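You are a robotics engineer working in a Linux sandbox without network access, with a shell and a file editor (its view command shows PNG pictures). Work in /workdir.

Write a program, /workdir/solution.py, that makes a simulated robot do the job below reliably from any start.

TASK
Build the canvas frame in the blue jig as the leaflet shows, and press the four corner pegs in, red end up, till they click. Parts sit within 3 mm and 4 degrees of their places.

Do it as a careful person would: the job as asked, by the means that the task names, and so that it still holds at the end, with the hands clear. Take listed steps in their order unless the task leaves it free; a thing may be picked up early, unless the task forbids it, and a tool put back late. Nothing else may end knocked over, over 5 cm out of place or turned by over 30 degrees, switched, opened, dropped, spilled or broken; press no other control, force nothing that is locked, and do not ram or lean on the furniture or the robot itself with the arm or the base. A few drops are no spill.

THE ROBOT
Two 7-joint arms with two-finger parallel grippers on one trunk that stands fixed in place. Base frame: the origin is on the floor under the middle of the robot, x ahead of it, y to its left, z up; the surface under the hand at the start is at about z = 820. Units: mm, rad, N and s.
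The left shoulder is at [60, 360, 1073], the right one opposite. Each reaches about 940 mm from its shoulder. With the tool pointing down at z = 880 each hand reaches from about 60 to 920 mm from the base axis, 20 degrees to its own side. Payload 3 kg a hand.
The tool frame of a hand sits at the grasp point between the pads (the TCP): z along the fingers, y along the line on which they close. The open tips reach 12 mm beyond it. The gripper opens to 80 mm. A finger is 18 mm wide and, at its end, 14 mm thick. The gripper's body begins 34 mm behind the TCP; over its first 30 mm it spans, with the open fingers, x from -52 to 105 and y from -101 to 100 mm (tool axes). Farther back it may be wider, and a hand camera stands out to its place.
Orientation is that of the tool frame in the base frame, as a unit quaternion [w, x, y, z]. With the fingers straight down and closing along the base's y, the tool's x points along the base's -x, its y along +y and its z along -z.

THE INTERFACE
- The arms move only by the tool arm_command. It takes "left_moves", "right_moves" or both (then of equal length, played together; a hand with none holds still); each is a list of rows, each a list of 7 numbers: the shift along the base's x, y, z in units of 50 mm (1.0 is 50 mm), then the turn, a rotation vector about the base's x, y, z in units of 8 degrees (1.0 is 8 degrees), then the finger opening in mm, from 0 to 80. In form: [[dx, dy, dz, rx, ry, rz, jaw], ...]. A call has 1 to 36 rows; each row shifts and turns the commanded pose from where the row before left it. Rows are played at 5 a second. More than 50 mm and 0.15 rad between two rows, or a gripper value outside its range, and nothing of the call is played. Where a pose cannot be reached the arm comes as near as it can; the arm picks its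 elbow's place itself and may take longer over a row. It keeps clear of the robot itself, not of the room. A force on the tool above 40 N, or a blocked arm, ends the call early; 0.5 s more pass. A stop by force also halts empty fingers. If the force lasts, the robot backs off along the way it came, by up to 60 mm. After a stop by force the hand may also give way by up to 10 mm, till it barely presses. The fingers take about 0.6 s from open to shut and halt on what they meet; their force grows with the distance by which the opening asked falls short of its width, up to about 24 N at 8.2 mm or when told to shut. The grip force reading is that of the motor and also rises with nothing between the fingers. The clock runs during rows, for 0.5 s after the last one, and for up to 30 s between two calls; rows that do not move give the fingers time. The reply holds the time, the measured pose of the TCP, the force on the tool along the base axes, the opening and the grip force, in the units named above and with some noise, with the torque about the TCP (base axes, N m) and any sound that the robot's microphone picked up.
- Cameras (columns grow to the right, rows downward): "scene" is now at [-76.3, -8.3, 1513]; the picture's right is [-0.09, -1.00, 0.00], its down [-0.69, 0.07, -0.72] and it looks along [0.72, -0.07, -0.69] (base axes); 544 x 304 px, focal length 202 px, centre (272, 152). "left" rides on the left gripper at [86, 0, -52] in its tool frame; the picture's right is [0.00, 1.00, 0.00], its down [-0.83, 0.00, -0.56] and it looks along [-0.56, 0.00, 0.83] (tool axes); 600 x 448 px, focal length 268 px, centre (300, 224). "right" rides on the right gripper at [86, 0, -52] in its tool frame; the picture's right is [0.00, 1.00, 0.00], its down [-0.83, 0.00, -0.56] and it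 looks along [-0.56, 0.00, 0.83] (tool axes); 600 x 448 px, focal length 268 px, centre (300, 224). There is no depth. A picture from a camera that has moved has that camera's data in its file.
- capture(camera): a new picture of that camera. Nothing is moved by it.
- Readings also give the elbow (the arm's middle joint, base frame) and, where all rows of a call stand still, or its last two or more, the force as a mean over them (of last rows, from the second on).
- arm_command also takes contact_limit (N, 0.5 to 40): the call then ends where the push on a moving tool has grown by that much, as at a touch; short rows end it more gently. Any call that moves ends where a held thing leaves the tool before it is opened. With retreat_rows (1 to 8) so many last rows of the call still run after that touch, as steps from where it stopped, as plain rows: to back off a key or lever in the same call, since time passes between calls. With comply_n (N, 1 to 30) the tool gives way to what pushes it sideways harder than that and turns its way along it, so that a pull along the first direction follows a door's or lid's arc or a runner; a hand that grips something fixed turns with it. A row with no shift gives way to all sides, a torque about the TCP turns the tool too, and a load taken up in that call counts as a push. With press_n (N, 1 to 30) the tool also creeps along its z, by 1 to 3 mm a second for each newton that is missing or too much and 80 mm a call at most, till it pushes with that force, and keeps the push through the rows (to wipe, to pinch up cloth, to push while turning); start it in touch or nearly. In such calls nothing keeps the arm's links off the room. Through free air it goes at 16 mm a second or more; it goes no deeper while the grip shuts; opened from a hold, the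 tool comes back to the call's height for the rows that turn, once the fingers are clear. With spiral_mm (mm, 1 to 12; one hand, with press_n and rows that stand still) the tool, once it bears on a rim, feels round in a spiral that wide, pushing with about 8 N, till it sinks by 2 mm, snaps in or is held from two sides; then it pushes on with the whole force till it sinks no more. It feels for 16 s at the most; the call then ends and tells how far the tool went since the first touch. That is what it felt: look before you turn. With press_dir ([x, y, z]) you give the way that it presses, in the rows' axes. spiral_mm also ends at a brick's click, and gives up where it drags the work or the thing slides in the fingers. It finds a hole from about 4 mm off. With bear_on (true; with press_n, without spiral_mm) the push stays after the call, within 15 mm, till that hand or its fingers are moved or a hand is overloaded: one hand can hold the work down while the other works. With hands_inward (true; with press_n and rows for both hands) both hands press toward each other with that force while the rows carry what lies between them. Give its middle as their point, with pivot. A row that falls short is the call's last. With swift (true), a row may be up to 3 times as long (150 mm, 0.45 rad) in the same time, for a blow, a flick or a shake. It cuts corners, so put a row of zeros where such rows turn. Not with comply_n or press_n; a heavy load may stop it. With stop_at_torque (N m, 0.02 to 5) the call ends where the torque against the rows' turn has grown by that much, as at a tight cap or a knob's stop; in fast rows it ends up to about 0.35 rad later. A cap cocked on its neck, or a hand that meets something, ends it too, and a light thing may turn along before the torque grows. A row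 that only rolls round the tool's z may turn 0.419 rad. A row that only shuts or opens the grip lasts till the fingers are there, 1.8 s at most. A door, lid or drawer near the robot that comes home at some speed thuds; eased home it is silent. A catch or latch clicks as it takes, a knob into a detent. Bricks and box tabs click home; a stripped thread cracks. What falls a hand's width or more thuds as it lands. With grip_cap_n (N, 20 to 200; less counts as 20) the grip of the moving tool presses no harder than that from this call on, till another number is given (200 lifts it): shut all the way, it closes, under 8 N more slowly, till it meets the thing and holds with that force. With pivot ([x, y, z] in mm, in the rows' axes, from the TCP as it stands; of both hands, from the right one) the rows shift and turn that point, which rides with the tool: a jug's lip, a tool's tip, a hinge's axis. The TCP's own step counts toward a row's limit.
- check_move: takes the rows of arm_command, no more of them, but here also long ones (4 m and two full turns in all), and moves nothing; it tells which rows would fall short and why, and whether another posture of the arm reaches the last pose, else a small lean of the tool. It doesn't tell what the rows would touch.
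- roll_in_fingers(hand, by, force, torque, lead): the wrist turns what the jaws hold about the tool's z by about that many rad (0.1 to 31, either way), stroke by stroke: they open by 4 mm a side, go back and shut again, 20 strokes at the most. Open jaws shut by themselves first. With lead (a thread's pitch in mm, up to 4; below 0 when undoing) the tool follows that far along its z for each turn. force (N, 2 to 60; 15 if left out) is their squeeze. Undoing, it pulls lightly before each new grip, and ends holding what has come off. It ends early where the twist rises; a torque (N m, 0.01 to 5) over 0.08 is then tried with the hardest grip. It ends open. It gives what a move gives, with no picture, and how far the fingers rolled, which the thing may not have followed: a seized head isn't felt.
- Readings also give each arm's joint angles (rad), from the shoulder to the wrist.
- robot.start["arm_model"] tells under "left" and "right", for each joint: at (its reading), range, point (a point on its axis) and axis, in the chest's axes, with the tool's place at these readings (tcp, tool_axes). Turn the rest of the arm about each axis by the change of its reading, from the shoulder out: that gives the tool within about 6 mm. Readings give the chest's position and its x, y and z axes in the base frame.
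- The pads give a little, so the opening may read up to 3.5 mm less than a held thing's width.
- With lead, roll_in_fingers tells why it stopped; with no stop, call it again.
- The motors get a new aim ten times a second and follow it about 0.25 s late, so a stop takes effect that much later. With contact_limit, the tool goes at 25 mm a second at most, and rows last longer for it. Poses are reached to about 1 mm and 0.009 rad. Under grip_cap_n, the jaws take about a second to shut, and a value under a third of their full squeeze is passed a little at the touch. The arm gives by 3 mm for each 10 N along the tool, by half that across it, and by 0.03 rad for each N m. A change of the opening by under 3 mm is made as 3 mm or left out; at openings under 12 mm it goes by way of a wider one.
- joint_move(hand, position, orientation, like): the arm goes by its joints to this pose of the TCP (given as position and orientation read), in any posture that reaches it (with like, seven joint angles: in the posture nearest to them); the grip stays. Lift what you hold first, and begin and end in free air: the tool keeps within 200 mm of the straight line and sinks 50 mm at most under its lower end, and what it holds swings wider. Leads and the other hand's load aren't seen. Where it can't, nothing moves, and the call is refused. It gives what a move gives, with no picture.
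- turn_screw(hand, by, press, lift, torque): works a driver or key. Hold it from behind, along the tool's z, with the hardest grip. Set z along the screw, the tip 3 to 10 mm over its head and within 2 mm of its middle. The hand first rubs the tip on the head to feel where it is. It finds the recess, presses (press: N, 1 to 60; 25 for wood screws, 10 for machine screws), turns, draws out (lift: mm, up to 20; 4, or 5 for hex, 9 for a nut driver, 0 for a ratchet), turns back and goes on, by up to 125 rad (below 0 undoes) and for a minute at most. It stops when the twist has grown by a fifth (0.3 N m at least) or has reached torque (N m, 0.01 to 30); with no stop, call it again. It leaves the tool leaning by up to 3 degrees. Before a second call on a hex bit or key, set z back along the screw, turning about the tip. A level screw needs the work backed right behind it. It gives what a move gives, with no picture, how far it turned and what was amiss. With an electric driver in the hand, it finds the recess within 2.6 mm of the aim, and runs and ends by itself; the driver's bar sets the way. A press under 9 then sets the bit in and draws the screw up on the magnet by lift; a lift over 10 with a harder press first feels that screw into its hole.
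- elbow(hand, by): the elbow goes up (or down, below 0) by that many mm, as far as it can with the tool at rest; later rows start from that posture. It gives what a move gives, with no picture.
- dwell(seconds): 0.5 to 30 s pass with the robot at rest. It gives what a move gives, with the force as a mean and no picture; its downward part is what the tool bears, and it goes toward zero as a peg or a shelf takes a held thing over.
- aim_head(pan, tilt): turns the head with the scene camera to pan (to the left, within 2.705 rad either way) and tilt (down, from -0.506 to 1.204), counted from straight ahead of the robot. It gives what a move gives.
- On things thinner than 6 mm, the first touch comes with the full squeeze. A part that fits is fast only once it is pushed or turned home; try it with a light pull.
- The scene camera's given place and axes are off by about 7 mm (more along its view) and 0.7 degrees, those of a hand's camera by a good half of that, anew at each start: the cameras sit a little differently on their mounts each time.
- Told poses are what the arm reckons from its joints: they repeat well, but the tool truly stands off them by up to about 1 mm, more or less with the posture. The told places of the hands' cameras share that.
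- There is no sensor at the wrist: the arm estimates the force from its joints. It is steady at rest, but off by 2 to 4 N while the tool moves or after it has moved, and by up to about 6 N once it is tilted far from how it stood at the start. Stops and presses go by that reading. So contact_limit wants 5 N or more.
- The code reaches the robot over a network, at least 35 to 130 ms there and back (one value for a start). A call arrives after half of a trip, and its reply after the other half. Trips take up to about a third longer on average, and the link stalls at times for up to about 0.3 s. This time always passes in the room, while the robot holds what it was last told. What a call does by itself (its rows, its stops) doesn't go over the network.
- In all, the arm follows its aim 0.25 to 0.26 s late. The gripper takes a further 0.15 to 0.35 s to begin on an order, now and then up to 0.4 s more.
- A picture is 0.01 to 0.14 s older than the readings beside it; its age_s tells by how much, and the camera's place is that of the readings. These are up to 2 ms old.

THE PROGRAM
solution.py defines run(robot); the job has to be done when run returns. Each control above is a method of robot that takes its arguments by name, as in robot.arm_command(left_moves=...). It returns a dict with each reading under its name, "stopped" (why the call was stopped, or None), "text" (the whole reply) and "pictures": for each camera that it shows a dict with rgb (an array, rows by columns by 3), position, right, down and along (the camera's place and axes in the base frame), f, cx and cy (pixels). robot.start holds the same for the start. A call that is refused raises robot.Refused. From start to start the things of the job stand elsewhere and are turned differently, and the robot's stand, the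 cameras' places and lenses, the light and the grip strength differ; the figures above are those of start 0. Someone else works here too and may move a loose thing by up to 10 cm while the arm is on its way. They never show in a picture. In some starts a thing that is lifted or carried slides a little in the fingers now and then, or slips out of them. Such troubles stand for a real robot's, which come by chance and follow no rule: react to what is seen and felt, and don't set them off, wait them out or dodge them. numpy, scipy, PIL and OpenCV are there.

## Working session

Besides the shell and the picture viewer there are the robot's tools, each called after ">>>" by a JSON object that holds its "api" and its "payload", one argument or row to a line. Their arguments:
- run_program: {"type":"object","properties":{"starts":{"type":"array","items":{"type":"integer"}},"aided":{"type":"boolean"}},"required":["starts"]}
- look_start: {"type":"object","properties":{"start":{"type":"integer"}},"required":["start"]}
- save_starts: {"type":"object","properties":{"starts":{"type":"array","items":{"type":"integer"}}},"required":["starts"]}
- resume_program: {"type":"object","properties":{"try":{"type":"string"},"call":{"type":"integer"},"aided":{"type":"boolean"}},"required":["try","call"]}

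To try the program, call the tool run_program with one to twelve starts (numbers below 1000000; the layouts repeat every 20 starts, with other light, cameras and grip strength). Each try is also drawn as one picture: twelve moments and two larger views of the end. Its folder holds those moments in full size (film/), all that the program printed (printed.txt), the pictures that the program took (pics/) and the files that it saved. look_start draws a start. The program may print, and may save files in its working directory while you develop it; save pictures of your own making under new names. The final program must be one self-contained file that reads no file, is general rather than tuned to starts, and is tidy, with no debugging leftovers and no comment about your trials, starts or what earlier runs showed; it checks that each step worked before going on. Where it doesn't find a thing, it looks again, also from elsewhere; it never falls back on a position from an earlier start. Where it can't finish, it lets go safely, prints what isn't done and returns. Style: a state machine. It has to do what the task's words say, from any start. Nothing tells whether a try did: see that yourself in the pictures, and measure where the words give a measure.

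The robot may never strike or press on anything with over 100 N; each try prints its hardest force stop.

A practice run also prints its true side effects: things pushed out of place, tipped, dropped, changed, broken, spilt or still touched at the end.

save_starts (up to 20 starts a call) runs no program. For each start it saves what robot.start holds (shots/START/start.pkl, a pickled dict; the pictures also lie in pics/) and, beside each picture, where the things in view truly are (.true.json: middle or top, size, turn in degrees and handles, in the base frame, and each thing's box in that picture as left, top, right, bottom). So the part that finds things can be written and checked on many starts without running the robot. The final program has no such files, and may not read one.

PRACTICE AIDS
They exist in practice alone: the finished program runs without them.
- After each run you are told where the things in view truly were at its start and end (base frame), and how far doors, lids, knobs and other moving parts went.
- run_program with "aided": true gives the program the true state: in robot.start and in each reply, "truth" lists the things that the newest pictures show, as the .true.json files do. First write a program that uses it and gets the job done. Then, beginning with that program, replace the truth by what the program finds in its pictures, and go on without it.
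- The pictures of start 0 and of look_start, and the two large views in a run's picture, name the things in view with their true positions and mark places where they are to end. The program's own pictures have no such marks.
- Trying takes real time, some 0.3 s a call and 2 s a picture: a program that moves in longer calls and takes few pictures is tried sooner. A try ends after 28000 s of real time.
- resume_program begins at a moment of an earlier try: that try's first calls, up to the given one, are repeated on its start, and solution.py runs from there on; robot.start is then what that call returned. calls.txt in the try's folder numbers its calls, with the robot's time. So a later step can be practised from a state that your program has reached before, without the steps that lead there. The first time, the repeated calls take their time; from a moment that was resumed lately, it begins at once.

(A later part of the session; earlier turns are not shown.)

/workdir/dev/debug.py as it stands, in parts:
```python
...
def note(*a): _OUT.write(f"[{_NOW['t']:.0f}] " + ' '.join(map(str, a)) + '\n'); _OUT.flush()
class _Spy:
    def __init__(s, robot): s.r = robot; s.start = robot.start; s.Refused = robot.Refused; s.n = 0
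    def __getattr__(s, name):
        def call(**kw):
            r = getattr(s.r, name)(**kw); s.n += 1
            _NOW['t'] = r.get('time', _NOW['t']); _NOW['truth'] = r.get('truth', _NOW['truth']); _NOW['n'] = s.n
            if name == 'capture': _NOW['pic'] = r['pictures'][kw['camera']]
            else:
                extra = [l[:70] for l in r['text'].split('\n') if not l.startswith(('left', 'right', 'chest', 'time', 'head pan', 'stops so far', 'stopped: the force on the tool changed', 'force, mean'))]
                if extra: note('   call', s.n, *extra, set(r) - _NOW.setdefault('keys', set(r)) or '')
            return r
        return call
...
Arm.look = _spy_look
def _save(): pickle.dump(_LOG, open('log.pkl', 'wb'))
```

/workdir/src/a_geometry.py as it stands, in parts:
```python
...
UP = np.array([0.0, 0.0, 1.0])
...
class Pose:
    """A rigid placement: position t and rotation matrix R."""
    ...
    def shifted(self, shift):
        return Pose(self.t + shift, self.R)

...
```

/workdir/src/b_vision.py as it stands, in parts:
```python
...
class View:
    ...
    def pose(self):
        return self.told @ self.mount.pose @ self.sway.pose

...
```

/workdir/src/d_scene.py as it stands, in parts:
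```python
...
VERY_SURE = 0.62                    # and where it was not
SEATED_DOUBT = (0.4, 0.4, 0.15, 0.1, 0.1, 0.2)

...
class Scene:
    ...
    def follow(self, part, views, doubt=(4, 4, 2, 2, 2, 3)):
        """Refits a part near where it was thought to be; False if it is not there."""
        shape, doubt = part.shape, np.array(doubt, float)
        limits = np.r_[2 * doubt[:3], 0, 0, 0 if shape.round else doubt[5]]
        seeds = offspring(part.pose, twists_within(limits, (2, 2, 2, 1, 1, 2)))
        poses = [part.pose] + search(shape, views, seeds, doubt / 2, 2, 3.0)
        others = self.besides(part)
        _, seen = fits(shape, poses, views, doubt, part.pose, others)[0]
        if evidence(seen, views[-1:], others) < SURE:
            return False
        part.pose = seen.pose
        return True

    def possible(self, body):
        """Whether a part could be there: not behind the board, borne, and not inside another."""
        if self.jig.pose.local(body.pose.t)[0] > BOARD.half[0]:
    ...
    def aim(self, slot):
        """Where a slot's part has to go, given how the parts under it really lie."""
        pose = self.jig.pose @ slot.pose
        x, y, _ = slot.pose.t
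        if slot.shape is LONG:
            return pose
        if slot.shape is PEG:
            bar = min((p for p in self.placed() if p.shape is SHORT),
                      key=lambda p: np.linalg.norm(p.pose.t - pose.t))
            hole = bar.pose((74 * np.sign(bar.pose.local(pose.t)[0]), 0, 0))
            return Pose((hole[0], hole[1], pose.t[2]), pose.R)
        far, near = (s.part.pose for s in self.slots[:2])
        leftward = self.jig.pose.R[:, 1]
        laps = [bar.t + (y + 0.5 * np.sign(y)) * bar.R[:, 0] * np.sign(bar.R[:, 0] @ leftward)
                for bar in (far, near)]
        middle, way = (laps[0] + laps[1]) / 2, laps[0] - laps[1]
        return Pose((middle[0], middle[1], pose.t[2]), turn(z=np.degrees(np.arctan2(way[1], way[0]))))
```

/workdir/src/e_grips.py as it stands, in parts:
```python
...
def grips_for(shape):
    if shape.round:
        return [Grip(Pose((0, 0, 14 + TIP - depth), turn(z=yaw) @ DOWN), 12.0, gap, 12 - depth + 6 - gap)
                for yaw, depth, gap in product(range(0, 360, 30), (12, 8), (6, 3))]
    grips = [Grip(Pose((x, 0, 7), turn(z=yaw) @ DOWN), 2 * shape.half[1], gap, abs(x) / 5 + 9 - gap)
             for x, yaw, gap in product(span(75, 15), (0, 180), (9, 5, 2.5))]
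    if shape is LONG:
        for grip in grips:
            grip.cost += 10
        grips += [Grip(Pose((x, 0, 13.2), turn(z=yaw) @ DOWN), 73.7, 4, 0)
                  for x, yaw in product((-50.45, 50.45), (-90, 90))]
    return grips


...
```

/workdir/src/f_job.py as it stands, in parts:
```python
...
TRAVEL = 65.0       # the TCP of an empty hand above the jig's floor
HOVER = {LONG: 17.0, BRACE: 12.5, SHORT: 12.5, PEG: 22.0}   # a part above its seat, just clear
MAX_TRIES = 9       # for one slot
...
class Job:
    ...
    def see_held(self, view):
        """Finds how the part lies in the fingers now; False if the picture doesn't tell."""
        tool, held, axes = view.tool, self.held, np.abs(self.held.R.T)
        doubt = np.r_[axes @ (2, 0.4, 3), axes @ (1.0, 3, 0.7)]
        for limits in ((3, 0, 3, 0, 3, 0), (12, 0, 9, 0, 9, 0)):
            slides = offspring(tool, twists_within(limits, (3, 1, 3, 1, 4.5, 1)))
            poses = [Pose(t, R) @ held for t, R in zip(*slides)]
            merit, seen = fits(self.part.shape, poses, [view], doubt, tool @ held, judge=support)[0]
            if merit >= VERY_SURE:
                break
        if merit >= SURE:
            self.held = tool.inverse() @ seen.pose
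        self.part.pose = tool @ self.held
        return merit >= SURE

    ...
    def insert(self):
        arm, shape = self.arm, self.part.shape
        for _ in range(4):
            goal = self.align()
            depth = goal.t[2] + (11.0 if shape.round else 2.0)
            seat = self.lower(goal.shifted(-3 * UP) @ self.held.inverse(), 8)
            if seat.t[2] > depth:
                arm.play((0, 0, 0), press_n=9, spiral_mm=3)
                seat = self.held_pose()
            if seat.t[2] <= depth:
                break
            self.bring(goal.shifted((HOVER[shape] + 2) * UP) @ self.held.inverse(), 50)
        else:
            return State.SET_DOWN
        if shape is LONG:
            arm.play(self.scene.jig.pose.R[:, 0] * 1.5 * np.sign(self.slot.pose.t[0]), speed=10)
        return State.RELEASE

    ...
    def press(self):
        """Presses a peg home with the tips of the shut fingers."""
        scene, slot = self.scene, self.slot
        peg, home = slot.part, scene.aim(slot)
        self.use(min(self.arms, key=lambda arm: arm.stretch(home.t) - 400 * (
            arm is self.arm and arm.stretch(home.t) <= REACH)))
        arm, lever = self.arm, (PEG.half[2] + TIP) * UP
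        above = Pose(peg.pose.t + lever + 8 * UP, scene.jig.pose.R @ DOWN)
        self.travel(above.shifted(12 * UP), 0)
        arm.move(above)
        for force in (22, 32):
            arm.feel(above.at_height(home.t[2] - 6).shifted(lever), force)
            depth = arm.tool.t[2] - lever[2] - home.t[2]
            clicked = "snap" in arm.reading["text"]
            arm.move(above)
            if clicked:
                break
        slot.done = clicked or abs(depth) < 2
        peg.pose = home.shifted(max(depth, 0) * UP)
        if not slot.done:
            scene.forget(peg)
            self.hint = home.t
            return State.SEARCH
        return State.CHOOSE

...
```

```bash
cd /workdir; for s in 007_start12 007_start15 007_start19 007_start7; do echo == $s; cut -c1-110 runs/$s/out.txt | grep -v "^    ALL" | head -64 | awk '{printf "%s;", $0; if ($1=="down") print ""}' | sed 's/  */ /g; s/array//g; s/[][()]//g' ; echo; done | cut -c1-420; ls runs/006_start0; head -c 1500 runs/006_start0/printed.txt
```

```text
== 007_start12
long -3, 268; gripped  0.6, -50.4, -13.2, -90.0, 0 w 73.3 t 9.8; lifted  0.4, -50.5, -12.8, -90.0, 0 w 73.3 t 11.0;go l 745. 50.4 902.5 err -46.3 161.2 0.1 ang 0.2 0.2 0.2 F -1.1, 1.1, 2.6 w 0.0 t 13.0 stopped in ; carried -14.7, 2.3, -43.6, -90.0, 2 w 0.0 t 13.0; LOST;long -78, 268; gripped  0.4, -50.1, -13.3, -90.0, 0 w 73.3 t 24.7; lifted  0.7, -50.4, -13.5, -90.0, 0 w 73.3 t 25.9; carried  -0.1, -50.2, -12.9, -90
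brace 0, -265; gripped  0.3, 0.7, -5.9, 0.0, 0 w 25.4 t 47.4; lifted  0.3, 0.5, -6. , 0.0, 0 w 25.4 t 48.6; carried  0.7, -0.5, -5.6, 0.0, 0 w 25.4 t 52.0; over -0.3, 0.1, -5.7, 0.0, 0 w 25.4 t 52.7; down -0.2, 0.1, -6.1, 0.0, 0 w 25.4 t 55.1;
short 0, -190; gripped  0. , 0.2, -6.8, 0.0, 0 w 31.4 t 64.2; lifted  0. , 0.2, -6.2, 0.0, 0 w 31.4 t 65.4; carried -0.3, 0. , -6.8, 0.0, 0 w 31.4 t 68.9; over  0.1, 0.1, -6.8, 0.0, 1 w 31.5 t 69.7; down -0.4, 0.5, -7.2, 0.0, 0 w 31.4 t 71.1;
short 0, -340; gripped  0.3, 0.1, -7.1, 0.0, 0 w 31.4 t 81.0; lifted  0.5, 0.1, -7.4, 0.0, 0 w 31.4 t 82.2; carried  0.2, 0.5, -6.9, 0.0, 0 w 31.4 t 85.2; over  0.2, -0.1, -11.2, 0.0, 0 w 31.4 t 85.9; down  -0.4, 0. , -10.9, 0.0, 4 w 31.4 t 87.6;
peg 80, 189; gripped  -0.4, -0.3, -14.7, -90.0, 1 w 10.9 t 101.2; lifted  -0.5, -0.4, -14. , -90.0, 0 w 10.9 t 102.3; carried  -0.3, 0.2, -14. , -90.0, 0 w 10.9 t 106.3; over  -0.5, 0.2, -14.1, -90.0, 0 w 10.9 t 107.1; down  -0.8, 0.1, -13.7, -91.0, 1 w 10.9 t 109.3;
peg 80, 241; gripped  -0.1, -0.5, -14.1, -90.0, 1 w 10.9 t 118.5; lifted  0. , -0.4, -13.9, -90.0, 0 w 10.9 t 119.8; carried  -0.1, -0.4, -14.7, -90.0, 0 w 10.9 t 121.7; over  -0.6, -0.3, -14.6, -90.0, 0 w 10.9 t 122.5; down  0. , -0.6, -14.7, -90.0, 0 w 10.9 t 124.8;
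peg 80, 293; gripped  0. , -0.4, -14.1, -90.0, 2 w 10.9 t 132.9; lifted  0.7, -0.6, -14.8, -90.0, 1 w 10.9 t 134.1; carried  0.5, 0.3, -14.7, -90.0, 0 w 10.9 t 137.3; over  0.1, -0.6, -14. , -91.0, 1 w 10.9 t 138.1; down  0. , -0.7, -14.1, -91.0, 1 w 10.9 t 139.3;
peg 80, 345; gripped  -0.3, -0.6, -17.5, -90.0, 1 w 10.7 t 148.0; lifted  -0.8, -0.3, -16.9, -90.0, 1 w 10.7 t 149.1; carried  -0.6, 0. , -17.1, -90.0, 0 w 10.7 t 152.9; over  -0.8, -0.6, -17.1, -90.0, 0 w 10.7 t 153.7; down  -0.1, 0. , -17.1, -90.0, 0 w 10.7 t 156.0;

== 007_start15
long -3, 268; gripped  0.3, -51.2, -13.4, -90.0, 0 w 73.1 t 11.0; lifted  -0.2, -50.6, -13.4, -90.0, 0 w 73.1 t 12.2; carried  0.1, -51.5, -13.1, -90.0, 0 w 73.1 t 15.6; over  0.1, -51.4, -13.1, -90.0, 0 w 73.1 t 16.4; down  0.1, -51.4, -13.2, -90.0, 0 w 73.1 t 18.7;
long -78, 268; gripped  0.3, -50.9, -13.6, -90.0, 0 w 73.1 t 28.0; lifted  0.5, -51.1, -13.6, -90.0, 0 w 73.1 t 29.2; carried  0.1, -51. , -16.6, -90.0, 1 w 72.7 t 32.5; over  0.1, -50.9, -17.2, -90.0, 0 w 72.7 t 33.4; down  0. , -51.5, -16.7, -90.0, 0 w 72.7 t 35.6;
brace 0, -265; gripped -0.2, -0.4, -6.8, 0.0, 0 w 25.2 t 50.3; lifted  0.3, -0.2, -6.7, 0.0, 0 w 25.2 t 51.5; carried -0.1, -0.5, -6.4, 0.0, 0 w 25.2 t 54.9; over  0. , 0. , -6.7, 0.0, 0 w 25.2 t 55.7; down  0.1, -0.1, -6.7, 0.0, 0 w 25.2 t 58.1;
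short 0, -190; gripped  0.3, 0. , -6.8, 0.0, 0 w 31.3 t 67.0; lifted  0.2, -0.3, -6.8, 0.0, 0 w 31.3 t 68.2; carried  0. , 0.3, -9.5, 0.0, 0 w 31.1 t 71.8; over  0.1, 0.1, -9.2, 0.0, 0 w 31.1 t 72.6; down  0.6, -0.6, -9.3, 0.0, 1 w 31.1 t 74.2;
short 0, -340; gripped -0.3, 0. , -7.2, 0.0, 0 w 31.3 t 84.6; lifted -0.5, -0.7, -7. , 0.0, 0 w 31.3 t 85.8; carried -0.2, -0.6, -6.9, 0.0, 0 w 31.3 t 88.8; over  0. , 0.2, -7.2, 0.0, 0 w 31.3 t 89.5; down -0.5, 0.2, -7.1, 0.0, 0 w 31.3 t 91.9;
peg 80, 189; gripped  0.4, -0.8, -13.2, -90.0, 0 w 10.7 t 106.0; lifted  -0.3, -0.8, -13.3, -90.0, 0 w 10.7 t 107.2; carried  0.5, -0.1, -13.3, -90.0, 0 w 10.7 t 111.2; over  0.8, -0.6, -13.2, -90.0, 0 w 10.7 t 112.0; down  0. , -0.1, -12.6, -91.0, 1 w 10.7 t 114.3;
peg 80, 241; gripped  0.7, -0.4, -14.1, -90.0, 0 w 10.5 t 123.7; lifted  0.5, -1. , -14.4, -90.0, 0 w 10.5 t 124.9; carried  0.8, -0.8, -13.9, -90.0, 0 w 10.5 t 126.9; over  1. , -0.6, -14.5, -90.0, 0 w 10.5 t 127.7; down  1.3, -0.1, -14.1, -90.0, 1 w 10.5 t 130.0;
peg 80, 293; gripped  1.2, -0.5, -14.5, -90.0, 1 w 10.5 t 138.1; lifted  1.5, -0.7, -14.1, -90.0, 1 w 10.5 t 139.3;go l 597. 154. 914. err 57.7 74. 0.6 ang 0. 0. 0.2 F 1.2, 3.3, 0.9 w 0.0 t 141.5 stopped in row 9 ; carried  24.3, 26. , -54.6, -103.0, 0 w 0.0 t 141.5; LOST;peg 80, 345; gripped  2.3, -0.3, -14.8, -90.0, 1 w 10.5 t 153.4; lifted  2.3, -0.3, -14.5, -90.0, 1 w 10.5 t 154.6; carried  1.3, -0.7, -14.5, -90.

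== 007_start19
long -3, 268; gripped  -0.2, -50.6, -13.3, -90.0, 0 w 73.3 t 9.4; lifted  0.2, -50.7, -14. , -90.0, 0 w 73.3 t 10.6; carried  0.1, -50.2, -13.2, -90.0, 0 w 73.3 t 14.0; over  0.2, -50.9, -13.1, -90.0, 0 w 73.3 t 14.8; down  -0.2, -50.9, -13. , -90.0, 0 w 73.3 t 17.2;
long -78, 268; gripped  0.4, -50.2, -13.4, -90.0, 0 w 73.3 t 26.4; lifted  0.4, -50.2, -13.5, -90.0, 0 w 73.3 t 27.6; carried  -0.1, -50.4, -15.4, -90.0, 0 w 72.9 t 30.9; over  0.9, -50.4, -15.6, -90.0, 0 w 72.9 t 31.7; down  -0.1, -50.1, -14.9, -90.0, 0 w 72.9 t 33.9;
brace 0, -265; gripped  0.6, -0.3, -6.3, 0.0, 0 w 25.4 t 48.0; lifted  1.1, 0. , -6.6, 0.0, 0 w 25.4 t 49.2; carried  1.3, 0. , -6.5, 0.0, 0 w 25.4 t 52.6; over  0.5, 0.3, -6.4, 0.0, 0 w 25.4 t 53.4; down  0.4, 0. , -6.3, 0.0, 0 w 25.4 t 54.9;
short 0, -190; gripped  0.2, 0.2, -6.1, 0.0, 0 w 31.6 t 63.7; lifted  0.7, 0.2, -6.7, 0.0, 0 w 31.6 t 64.9;go r 571. 154. 896. err  -0.6 -155.3 0.  ang -0.2 0.1 -0.2 F -2.5, -0.7, 0.8 w 21.4 t 66.8 stoppe; carried  0.6, -41.7, -29. , 0.0, 23 w 21.4 t 66.8; over  0.1, -197. , -18.4, 0.0, 23 w 0.0 t 68.2; LOST;short 0, -340; gripped  0.5, 0.2, -6.8, 0.0, 0 w 31.6 t 80.7; lifted  0.7, 0.2, -7.4, 0.0, 0 w 31.6 t 81.9; ca
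peg 80, 189; gripped  -0.5, 0.1, -13.6, -90.0, 0 w 10.9 t 101.4; lifted  -0.8, -0.5, -13.3, -90.0, 0 w 10.9 t 102.6; carried  -0.6, -0.2, -13.4, -90.0, 0 w 10.9 t 106.6; over  0.2, -0.2, -13.4, -91.0, 0 w 10.9 t 107.4; down  0.1, -0.1, -14.3, -91.0, 0 w 10.9 t 108.6;
peg 80, 241; gripped  0.3, -0.5, -20.3, -90.0, 1 w 10.5 t 117.8; lifted  -0.1, -0.2, -20.5, -90.0, 1 w 10.5 t 118.9; carried  0.5, 0.2, -20.2, -90.0, 1 w 10.5 t 120.9; over  0.3, -0.6, -20.8, -90.0, 1 w 10.5 t 121.7; down  0.7, 0.2, -20.8, -90.0, 1 w 10.5 t 124.0;
peg 80, 293; gripped  1.3, -0.4, -14.1, -90.0, 2 w 10.9 t 132.2; lifted  1.5, 0.4, -14.3, -90.0, 1 w 10.9 t 133.4; carried  1.6, -0.4, -14.8, -90.0, 1 w 10.9 t 136.6; over  1.4, -0.4, -14.9, -90.0, 1 w 10.9 t 137.4; down  1.4, -0.3, -14.7, -89.0, 2 w 10.9 t 139.4;
peg 80, 345; gripped  1.1, -0.4, -14.3, -90.0, 1 w 10.9 t 148.5; lifted  1.1, -0.1, -14.1, -90.0, 0 w 10.9 t 149.7; carried  0.6, 0.7, -14. , -90.0, 0 w 10.9 t 154.9; over  0.9, 0.1, -14.6, -90.0, 1 w 10.5 t 155.7; down  0.9, 0. , -13.8, -90.0, 1 w 10.5 t 156.9;

== 007_start7
long -3, 268; gripped  0.3, -50.3, -13.8, -90.0, 0 w 73.2 t 9.3; lifted  0.3, -50.6, -13.3, -90.0, 0 w 73.2 t 10.5; carried  0.2, -50.5, -13.4, -90.0, 0 w 73.2 t 13.9; over  0.3, -50.5, -13.6, -90.0, 0 w 73.2 t 14.7; down  0. , -50.7, -13.5, -90.0, 0 w 73.2 t 17.0;
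long -78, 268; gripped  0.3, -50.9, -13.6, -90.0, 0 w 73.2 t 26.2; lifted  0.3, -50.9, -14.4, -90.0, 0 w 73.2 t 27.4; carried  0.4, -50.8, -14.2, -90.0, 0 w 73.2 t 30.8; over  -0.2, -50.3, -14.4, -90.0, 0 w 73.2 t 31.6; down  -0.3, -51.1, -13.7, -90.0, 0 w 73.2 t 33.9;
brace 0, -265; gripped  0.7, 0.1, -6.3, 0.0, 0 w 25.5 t 47.7; lifted  0.3, 0.5, -6.5, 0.0, 0 w 25.5 t 48.9; carried  0.1, 0.7, -6.5, 0.0, 0 w 25.5 t 52.3; over  0.2, 0.2, -6.7, 0.0, 0 w 25.5 t 53.1; down -0.1, -0.1, -6.6, 0.0, 0 w 25.5 t 55.4;
short 0, -190; gripped  0.2, 0.2, -6.6, 0.0, 0 w 31.4 t 64.2; lifted  0.6, 0. , -6.6, 0.0, 0 w 31.4 t 65.4; carried  0.3, 0.3, -6.3, 0.0, 0 w 31.4 t 69.0; over  0.2, 0. , -6.9, 0.0, 0 w 31.4 t 69.8; down -0.3, 0.2, -6.2, 0.0, 4 w 31.4 t 71.8;
short 0, -340; gripped  0.3, 0.3, -6.5, 0.0, 0 w 31.4 t 82.1; lifted  0.2, 0.2, -6.9, 0.0, 0 w 31.4 t 83.3; carried  0.3, 0. , -6.4, 0.0, 0 w 31.4 t 86.2; over  0.2, 0.6, -6.9, 0.0, 0 w 31.4 t 87.0; down  0.1, 0.5, -6.7, 0.0, 3 w 31.4 t 89.0;
peg 80, 189; gripped  -0.3, 0.6, -14.7, -90.0, 1 w 10.6 t 103.3; lifted  -0.8, 0.3, -14.5, -90.0, 1 w 10.6 t 104.5; carried  0.1, -0.3, -14.7, -90.0, 1 w 10.6 t 108.5; over  -0.6, 0.2, -14.1, -90.0, 1 w 10.6 t 109.3; down  -0.7, 0.4, -14.9, -90.0, 1 w 10.6 t 111.7;
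peg 80, 241; gripped  1.2, 0.1, -14.9, -90.0, 0 w 10.6 t 121.0; lifted  1.1, -0.3, -14.2, -90.0, 0 w 10.6 t 122.1; carried  0.7, -0.4, -15.4, -90.0, 0 w 10.6 t 124.1; over  1.1, 0. , -14.8, -90.0, 0 w 10.6 t 125.1; down  0.9, 0.3, -15.1, -90.0, 0 w 10.6 t 127.4;
peg 80, 293; gripped  1.6, 0.1, -14.4, -90.0, 0 w 10.8 t 137.2; lifted  1.1, -0.1, -14.4, -90.0, 0 w 10.8 t 138.3; carried  1. , -0.2, -14. , -90.0, 0 w 10.8 t 141.5; over  0.9, 0.4, -13.7, -90.0, 0 w 10.8 t 142.3; down  1. , 0.4, -14.2, -90.0, 2 w 10.8 t 144.7;
peg 80, 345; gripped  1.5, -0.4, -14.9, -90.0, 1 w 10.8 t 153.7; lifted  1.9, -0.2, -14.4, -90.0, 1 w 10.6 t 154.8; carried  1.6, -0.1, -15.3, -92.0, 1 w 10.6 t 160.0; over  2. , 0.1, -14.9, -92.0, 1 w 10.6 t 160.8; down  1.1, 0.1, -15.1, -92.0, 1 w 10.6 t 163.1;

calls.txt
film
film.png
log.pkl
pics
printed.txt
solution.py
    ALL [('squari', [0, 0, 855], -90, 0), ('long f', [-78, 268, 855], -90, 0), ('short ', [0, -190, 855], 0, 0), ('long f', [-3, 268, 855], -90, 0), ('short ', [0, -340, 855], 0, 0), ('cross ', [0, -265, 855], 0, 0), ('corner', [80, 345, 860], -90, 0), ('corner', [80, 293, 860], -90, 0), ('corner', [80, 241, 860], -90, 0), ('corner', [80, 189, 860], -90, 0)]
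    ALL [('squari', [0, 0, 855], -90, 0), ('long f', [-78, 268, 855], -90, 0), ('short ', [0, -190, 855], 0, 0), ('long f', [-3, 268, 855], -90, 0), ('short ', [0, -340, 855], 0, 0), ('cross ', [0, -265, 855], 0, 0), ('corner', [80, 345, 860], -90, 0), ('corner', [80, 293, 860], -90, 0), ('corner', [80, 241, 860], -90, 0), ('corner', [80, 189, 860], -90, 0)]
long (-3, 268)
     gripped (array([  0.3, -50.8, -13.8]), -90.0, 0) w 73.2 t 23.4
     lifted (array([  0.1, -51.2, -13.7]), -90.0, 0) w 73.2 t 24.5
     carried (array([ -1. , -51.8, -13.7]), -90.0, 0) w 73.2 t 26.6
     over (array([ -0.7, -51. , -15.5]), -90.0, 0) w 73.2 t 27.6
     down (array([  0. , -51. , -13.8]), -90.0, 0) w 73.2 t 30.6
     placed (array([  0.,   0., 861.]), -90.0, 0)
long (-78, 268)
     gripped (array([ -0.1, -51. , -14.3]), -90.0, 0) w 73.2 t 41.6
     lifted (array([  0.2, -51.2, -14.4]), -90.0, 0) w 73.2 t 42.7
     carried (array([ -0.3, -50.9, -13.8]), -90.0, 0) w 73.2 t 45.6
     over (array([ -0.3, -52. , -14.3]), -90.0, 0) w 73.2 t 47.3
     down (array([  0. , -51.6, -14. ]), -90.0, 0) w 73.2 t 50.6
     placed (array([  0.,   0.,
```

```bash
cd /workdir; python3 - <<'E'
p='/workdir/src/f_job.py'; s=open(p).read()
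s=s.replace("doubt = np.r_[axes @ (2, 0.4, 3), axes @ (1.0, 3, 0.7)]","doubt = np.r_[axes @ (0.7, 0.4, 4), axes @ (1.0, 2.5, 0.7)]")
s=s.replace("for limits in ((3, 0, 3, 0, 3, 0), (12, 0, 9, 0, 9, 0)):","for limits in ((0, 0, 6, 0, 3, 0), (9, 0, 9, 0, 9, 0)):")
s=s.replace("PEG: 22.0}","PEG: 15.0}")
s=s.replace("depth = goal.t[2] + (11.0 if shape.round else 2.0)","depth = goal.t[2] + (4.5 if shape.round else 2.0)")
s=s.replace("peg, home = slot.part, scene.aim(slot)","peg, home = slot.part, scene.aim(slot).shifted(-PROUD * UP)")
open(p,'w').write(s)
p='/workdir/src/e_grips.py'; s=open(p).read()
s=s.replace("12.0, gap, 12 - depth + 6 - gap)","12.0, gap, 19 - depth - gap)").replace("(12, 8), (6, 3))","(13, 8), (6, 3))")
open(p,'w').write(s)
p='/workdir/src/d_scene.py'; s=open(p).read()
s=s.replace("return Pose((hole[0], hole[1], pose.t[2]), pose.R)","return Pose((hole[0], hole[1], pose.t[2] + PROUD), pose.R)")
s=s.replace("SEATED_DOUBT =","PROUD = 7.0                         # a peg in its hole before it is pressed, above its seat\nSEATED_DOUBT =")
s=s.replace('''        part.pose = seen.pose
        return True
''','''        part.pose = seen.pose
        if shape.round and part.pose.tilt < 10:
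            part.pose = Pose(part.pose((0, 0, 10)) - 10 * UP)
        return True
''')
open(p,'w').write(s)
p='/workdir/dev/debug.py'; s=open(p).read()
s=s.replace("r = getattr(s.r, name)(**kw); s.n += 1","t0 = _time.time(); r = getattr(s.r, name)(**kw); s.n += 1; _WALL[name] = _WALL.get(name, 0) + _time.time() - t0")
s=s.replace("class _Spy:","_WALL = {}; _T0 = _time.time()\nclass _Spy:")
s=s.replace(", set(r) - _NOW.setdefault('keys', set(r)) or '')",")")
s=s.replace("if extra: note(","extra = [l for l in extra if 'changed by as m' not in l]\n                if extra: note(")
s=s.replace("def _save(): ","def _save(): note('WALL', _time.strftime('%H:%M:%S', _time.gmtime(_T0)), round(_time.time() - _T0), 'cpu', round(_time.process_time()), {k: round(v) for k, v in _WALL.items()}); ")
open(p,'w').write(s)
E
dev/mk.sh
```

```text
(no output)
```

>>> {"api": "run_program", "payload": {
  "starts": [12,15,8],
  "aided": true
}}

```text
start 12: the program ran to its end; ended at 285 s after 163 calls; force stops 0; side effects: none; picture: runs/011_start12/film.png
truly, at the start (base frame, mm): squaring jig middle [671.0, 0.0, 855.0], turned -90.0 degrees; long frame bar middle [593.0, 268.0, 855.0], turned -90.0 degrees; short frame bar middle [671.0, -190.0, 855.0], turned 0.0 degrees; long frame bar middle [668.0, 268.0, 855.0], turned -90.0 degrees; short frame bar middle [671.0, -340.0, 855.0], turned 0.0 degrees; cross brace middle [671.0, -265.0, 855.0], turned 0.0 degrees; corner peg middle [751.0, 345.0, 860.0], turned -90.0 degrees; corner peg middle [751.0, 293.0, 860.0], turned -90.0 degrees; corner peg middle [751.0, 241.0, 860.0], turned -90.0 degrees; corner peg middle [751.0, 189.0, 860.0], turned -90.0 degrees; sponge middle [623.0, -475.0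, 838.0]; tube cap middle [588.0, 421.0, 841.0], turned 91.0 degrees; tube cap middle [636.0, 421.0, 841.0], turned 91.0 degrees; frame parts board middle [671.0, 0.0, 837.0], turned -90.0 degrees; tube cap middle [684.0, 421.0, 841.0], turned 91.0 degrees; paint tube middle [588.0, 492.0, 831.0], turned 91.0 degrees
truly, at the end (base frame, mm): squaring jig middle [671.0, 0.0, 855.0], turned -90.0 degrees; long frame bar middle [597.0, 0.0, 861.0], turned -90.0 degrees; short frame bar middle [671.0, -190.0, 855.0], turned 0.0 degrees; long frame bar middle [745.0, 0.0, 861.0], turned -90.0 degrees; short frame bar middle [671.0, -340.0, 855.0], turned 0.0 degrees; cross brace middle [671.0, -225.0, 859.0], turned 0.0 degrees; corner peg middle [751.0, 345.0, 860.0], turned -90.0 degrees; corner peg middle [751.0, 293.0, 860.0], turned -90.0 degrees; corner peg middle [751.0, 241.0, 860.0], turned -90.0 degrees; corner peg middle [751.0, 189.0, 860.0], turned -90.0 degrees; tube cap middle [588.0, 421.0, 841.0], turned 91.0 degrees; paint tube middle [588.0, 492.0, 831.0], turned 91.0 degrees; sponge middle [623.0, -475.0, 838.0]; tube cap middle [636.0, 421.0, 841.0], turned 91.0 degrees; paint tube middle [636.0, 492.0, 831.0], turned 91.0 degrees; paint rag middle [621.0, -598.0, 821.0], its own corners [[553.0, -524.0, 821.0], [549.0, -662.0, 821.0], [687.0, -670.0, 821.0], [690.0, -532.0, 821.0]], 100% lying open
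Stopping: no cross brace was found.
Not done: cross brace, left short bar, right short bar, far right peg, near right peg, far left peg, near left peg.

start 15: the program ran to its end; ended at 929 s after 641 calls; force stops 0; side effects: acrylic was pushed out of place; picture: runs/011_start15/film.png
truly, at the start (base frame, mm): squaring jig middle [671.0, 50.0, 855.0], turned -90.0 degrees; long frame bar middle [593.0, 318.0, 855.0], turned -90.0 degrees; short frame bar middle [671.0, -140.0, 855.0], turned 0.0 degrees; long frame bar middle [668.0, 318.0, 855.0], turned -90.0 degrees; short frame bar middle [671.0, -290.0, 855.0], turned 0.0 degrees; cross brace middle [671.0, -215.0, 855.0], turned 0.0 degrees; corner peg middle [751.0, 395.0, 860.0], turned -90.0 degrees; corner peg middle [751.0, 343.0, 860.0], turned -90.0 degrees; corner peg middle [751.0, 291.0, 860.0], turned -90.0 degrees; corner peg middle [751.0, 239.0, 860.0], turned -90.0 degrees; tube cap middle [588.0, 471.0, 841.0], turned 91.0 degrees; tube cap middle [636.0, 471.0, 841.0], turned 91.0 degrees; canvas frame leaflet middle [887.0, -76.0, 963.0], turned -91.0 degrees; tube cap middle [684.0, 471.0, 841.0], turned 91.0 degrees; frame parts board middle [671.0, 50.0, 837.0], turned -90.0 degrees; sponge middle [623.0, -425.0, 838.0]
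truly, at the end (base frame, mm): squaring jig middle [797.0, -156.0, 852.0], turned -90.0 degrees; long frame bar middle [871.0, -156.0, 841.0], turned -90.0 degrees; short frame bar middle [797.0, -52.0, 858.0], turned 0.0 degrees; long frame bar middle [726.0, -156.0, 874.0], turned -90.0 degrees; short frame bar middle [799.0, -260.0, 857.0], turned 0.0 degrees; cross brace middle [799.0, -156.0, 857.0], turned 0.0 degrees; corner peg middle [751.0, 395.0, 860.0], turned -90.0 degrees; corner peg middle [751.0, 343.0, 860.0], turned -90.0 degrees; corner peg middle [595.0, 155.0, 860.0], turned -102.0 degrees; corner peg middle [736.0, -53.0, 887.0], turned -87.0 degrees; tube cap middle [588.0, 471.0, 841.0], turned 91.0 degrees; paint tube middle [588.0, 542.0, 831.0], turned 91.0 degrees; sponge middle [623.0, -425.0, 838.0]; tube cap middle [636.0, 471.0, 841.0], turned 91.0 degrees; paint tube middle [636.0, 542.0, 831.0], turned 91.0 degrees; paint rag middle [621.0, -548.0, 821.0], its own corners [[553.0, -474.0, 821.0], [549.0, -612.0, 821.0], [687.0, -620.0, 821.0], [690.0, -482.0, 821.0]], 100% lying open
truly, parts that move: studio bench spare tubes drawer slides from 0 (shut) to 523 (open) mm: 0 at the start, 0 to 0 on the way, 0 at the end; hair dryer power switch turns from 0 (shut) to 50 (open) degrees: -0 at the start, -0 to -0 on the way, -0 at the end; studio bench pastels drawer slides from 0 (shut) to 523 (open) mm: 0 at the start, 0 to 0 on the way, 0 at the end
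Stopping: the far right peg would not go in.
Not done: far right peg, near right peg, far left peg, near left peg.

start 8: the program ran to its end; ended at 446 s after 307 calls; force stops 0; side effects: none; picture: runs/011_start8/film.png
truly, at the start (base frame, mm): squaring jig middle [571.0, -100.0, 855.0], turned -90.0 degrees; long frame bar middle [493.0, 168.0, 855.0], turned -90.0 degrees; short frame bar middle [571.0, -290.0, 855.0], turned 0.0 degrees; long frame bar middle [568.0, 168.0, 855.0], turned -90.0 degrees; short frame bar middle [571.0, -440.0, 855.0], turned 0.0 degrees; cross brace middle [571.0, -365.0, 855.0], turned 0.0 degrees; corner peg middle [651.0, 245.0, 860.0], turned -90.0 degrees; corner peg middle [651.0, 193.0, 860.0], turned -90.0 degrees; corner peg middle [651.0, 141.0, 860.0], turned -90.0 degrees; corner peg middle [651.0, 89.0, 860.0], turned -90.0 degrees; canvas frame leaflet middle [771.0, -251.0, 963.0], turned -90.0 degrees; frame parts board middle [571.0, -100.0, 837.0], turned -90.0 degrees; tube cap middle [536.0, 321.0, 841.0], turned 91.0 degrees; tube cap middle [488.0, 321.0, 841.0], turned 91.0 degrees; tube cap middle [584.0, 321.0, 841.0], turned 91.0 degrees; sponge middle [523.0, -575.0, 838.0]
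truly, at the end (base frame, mm): squaring jig middle [571.0, -100.0, 855.0], turned -90.0 degrees; long frame bar middle [497.0, -100.0, 861.0], turned -90.0 degrees; short frame bar middle [571.0, 4.0, 861.0], turned 0.0 degrees; long frame bar middle [645.0, -100.0, 861.0], turned -90.0 degrees; short frame bar middle [571.0, -204.0, 861.0], turned 0.0 degrees; cross brace middle [570.0, -100.0, 861.0], turned 0.0 degrees; corner peg middle [497.0, 4.0, 866.0], turned -90.0 degrees; corner peg middle [645.0, 4.0, 866.0], turned -90.0 degrees; corner peg middle [497.0, -204.0, 866.0], turned -90.0 degrees; corner peg middle [645.0, -204.0, 866.0], turned -91.0 degrees; paint tube middle [488.0, 392.0, 831.0], turned 91.0 degrees; sponge middle [523.0, -575.0, 838.0]; paint tube middle [536.0, 392.0, 831.0], turned 91.0 degrees; paint tube middle [584.0, 392.0, 831.0], turned 91.0 degrees; paint dish middle [663.0, 525.0, 830.0], turned -90.0 degrees; paint rag middle [521.0, -698.0, 821.0], its own corners [[453.0, -624.0, 821.0], [449.0, -762.0, 821.0], [587.0, -770.0, 821.0], [590.0, -632.0, 821.0]], 100% lying open
truly, parts that move: hair dryer power switch turns from 0 (shut) to 50 (open) degrees: -0 at the start, -0 to -0 on the way, -0 at the end; studio bench spare tubes drawer slides from 0 (shut) to 523 (open) mm: 0 at the start, 0 to 0 on the way, 0 at the end; brush washer start button slides from 0 (shut) to 4 (open) mm: -0 at the start, -0 to -0 on the way, -0 at the end
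The frame is built and pegged.
```

```bash
cd /workdir; ls; ls runs | tail -20; wc -l src/*.py dev/*.py; cat dev/mk.sh
```

```text
__pycache__
dev
pics
runs
shots
solution.py
src
src_v1
start0
view
007_start14
007_start15
007_start16
007_start17
007_start18
007_start19
007_start7
007_start8
007_start9
008_start0
008_start11
008_start15
008_start19
008_start3
008_start5
009_start4
010_start4
011_start12
011_start15
011_start8
   248 src/a_geometry.py
   277 src/b_vision.py
    95 src/c_arm.py
   240 src/d_scene.py
   116 src/e_grips.py
   404 src/f_job.py
    42 dev/base.py
    21 dev/c1.py
    28 dev/d1.py
     7 dev/d2.py
    28 dev/debug.py
    55 dev/debug2.py
    19 dev/e1.py
    64 dev/e2.py
    28 dev/e3.py
    52 dev/e4.py
    54 dev/e5.py
    11 dev/ev.py
    16 dev/fing.py
    39 dev/geo.py
    24 dev/h1.py
     7 dev/h2.py
    49 dev/lib.py
   112 dev/measure.py
    41 dev/measure2.py
    17 dev/mont.py
    14 dev/p1.py
    16 dev/t1.py
    33 dev/t2.py
    20 dev/t3.py
     8 dev/t4.py
  2185 total
#!/bin/bash
cd /workdir
if [ "$1" = final ]; then cat src/*.py > solution.py; else cat src/*.py dev/debug.py dev/debug2.py "$@" > solution.py; fi
python3 -m py_compile solution.py && (python3 -m pyflakes solution.py 2>/dev/null | grep -v redefinition | head)
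```

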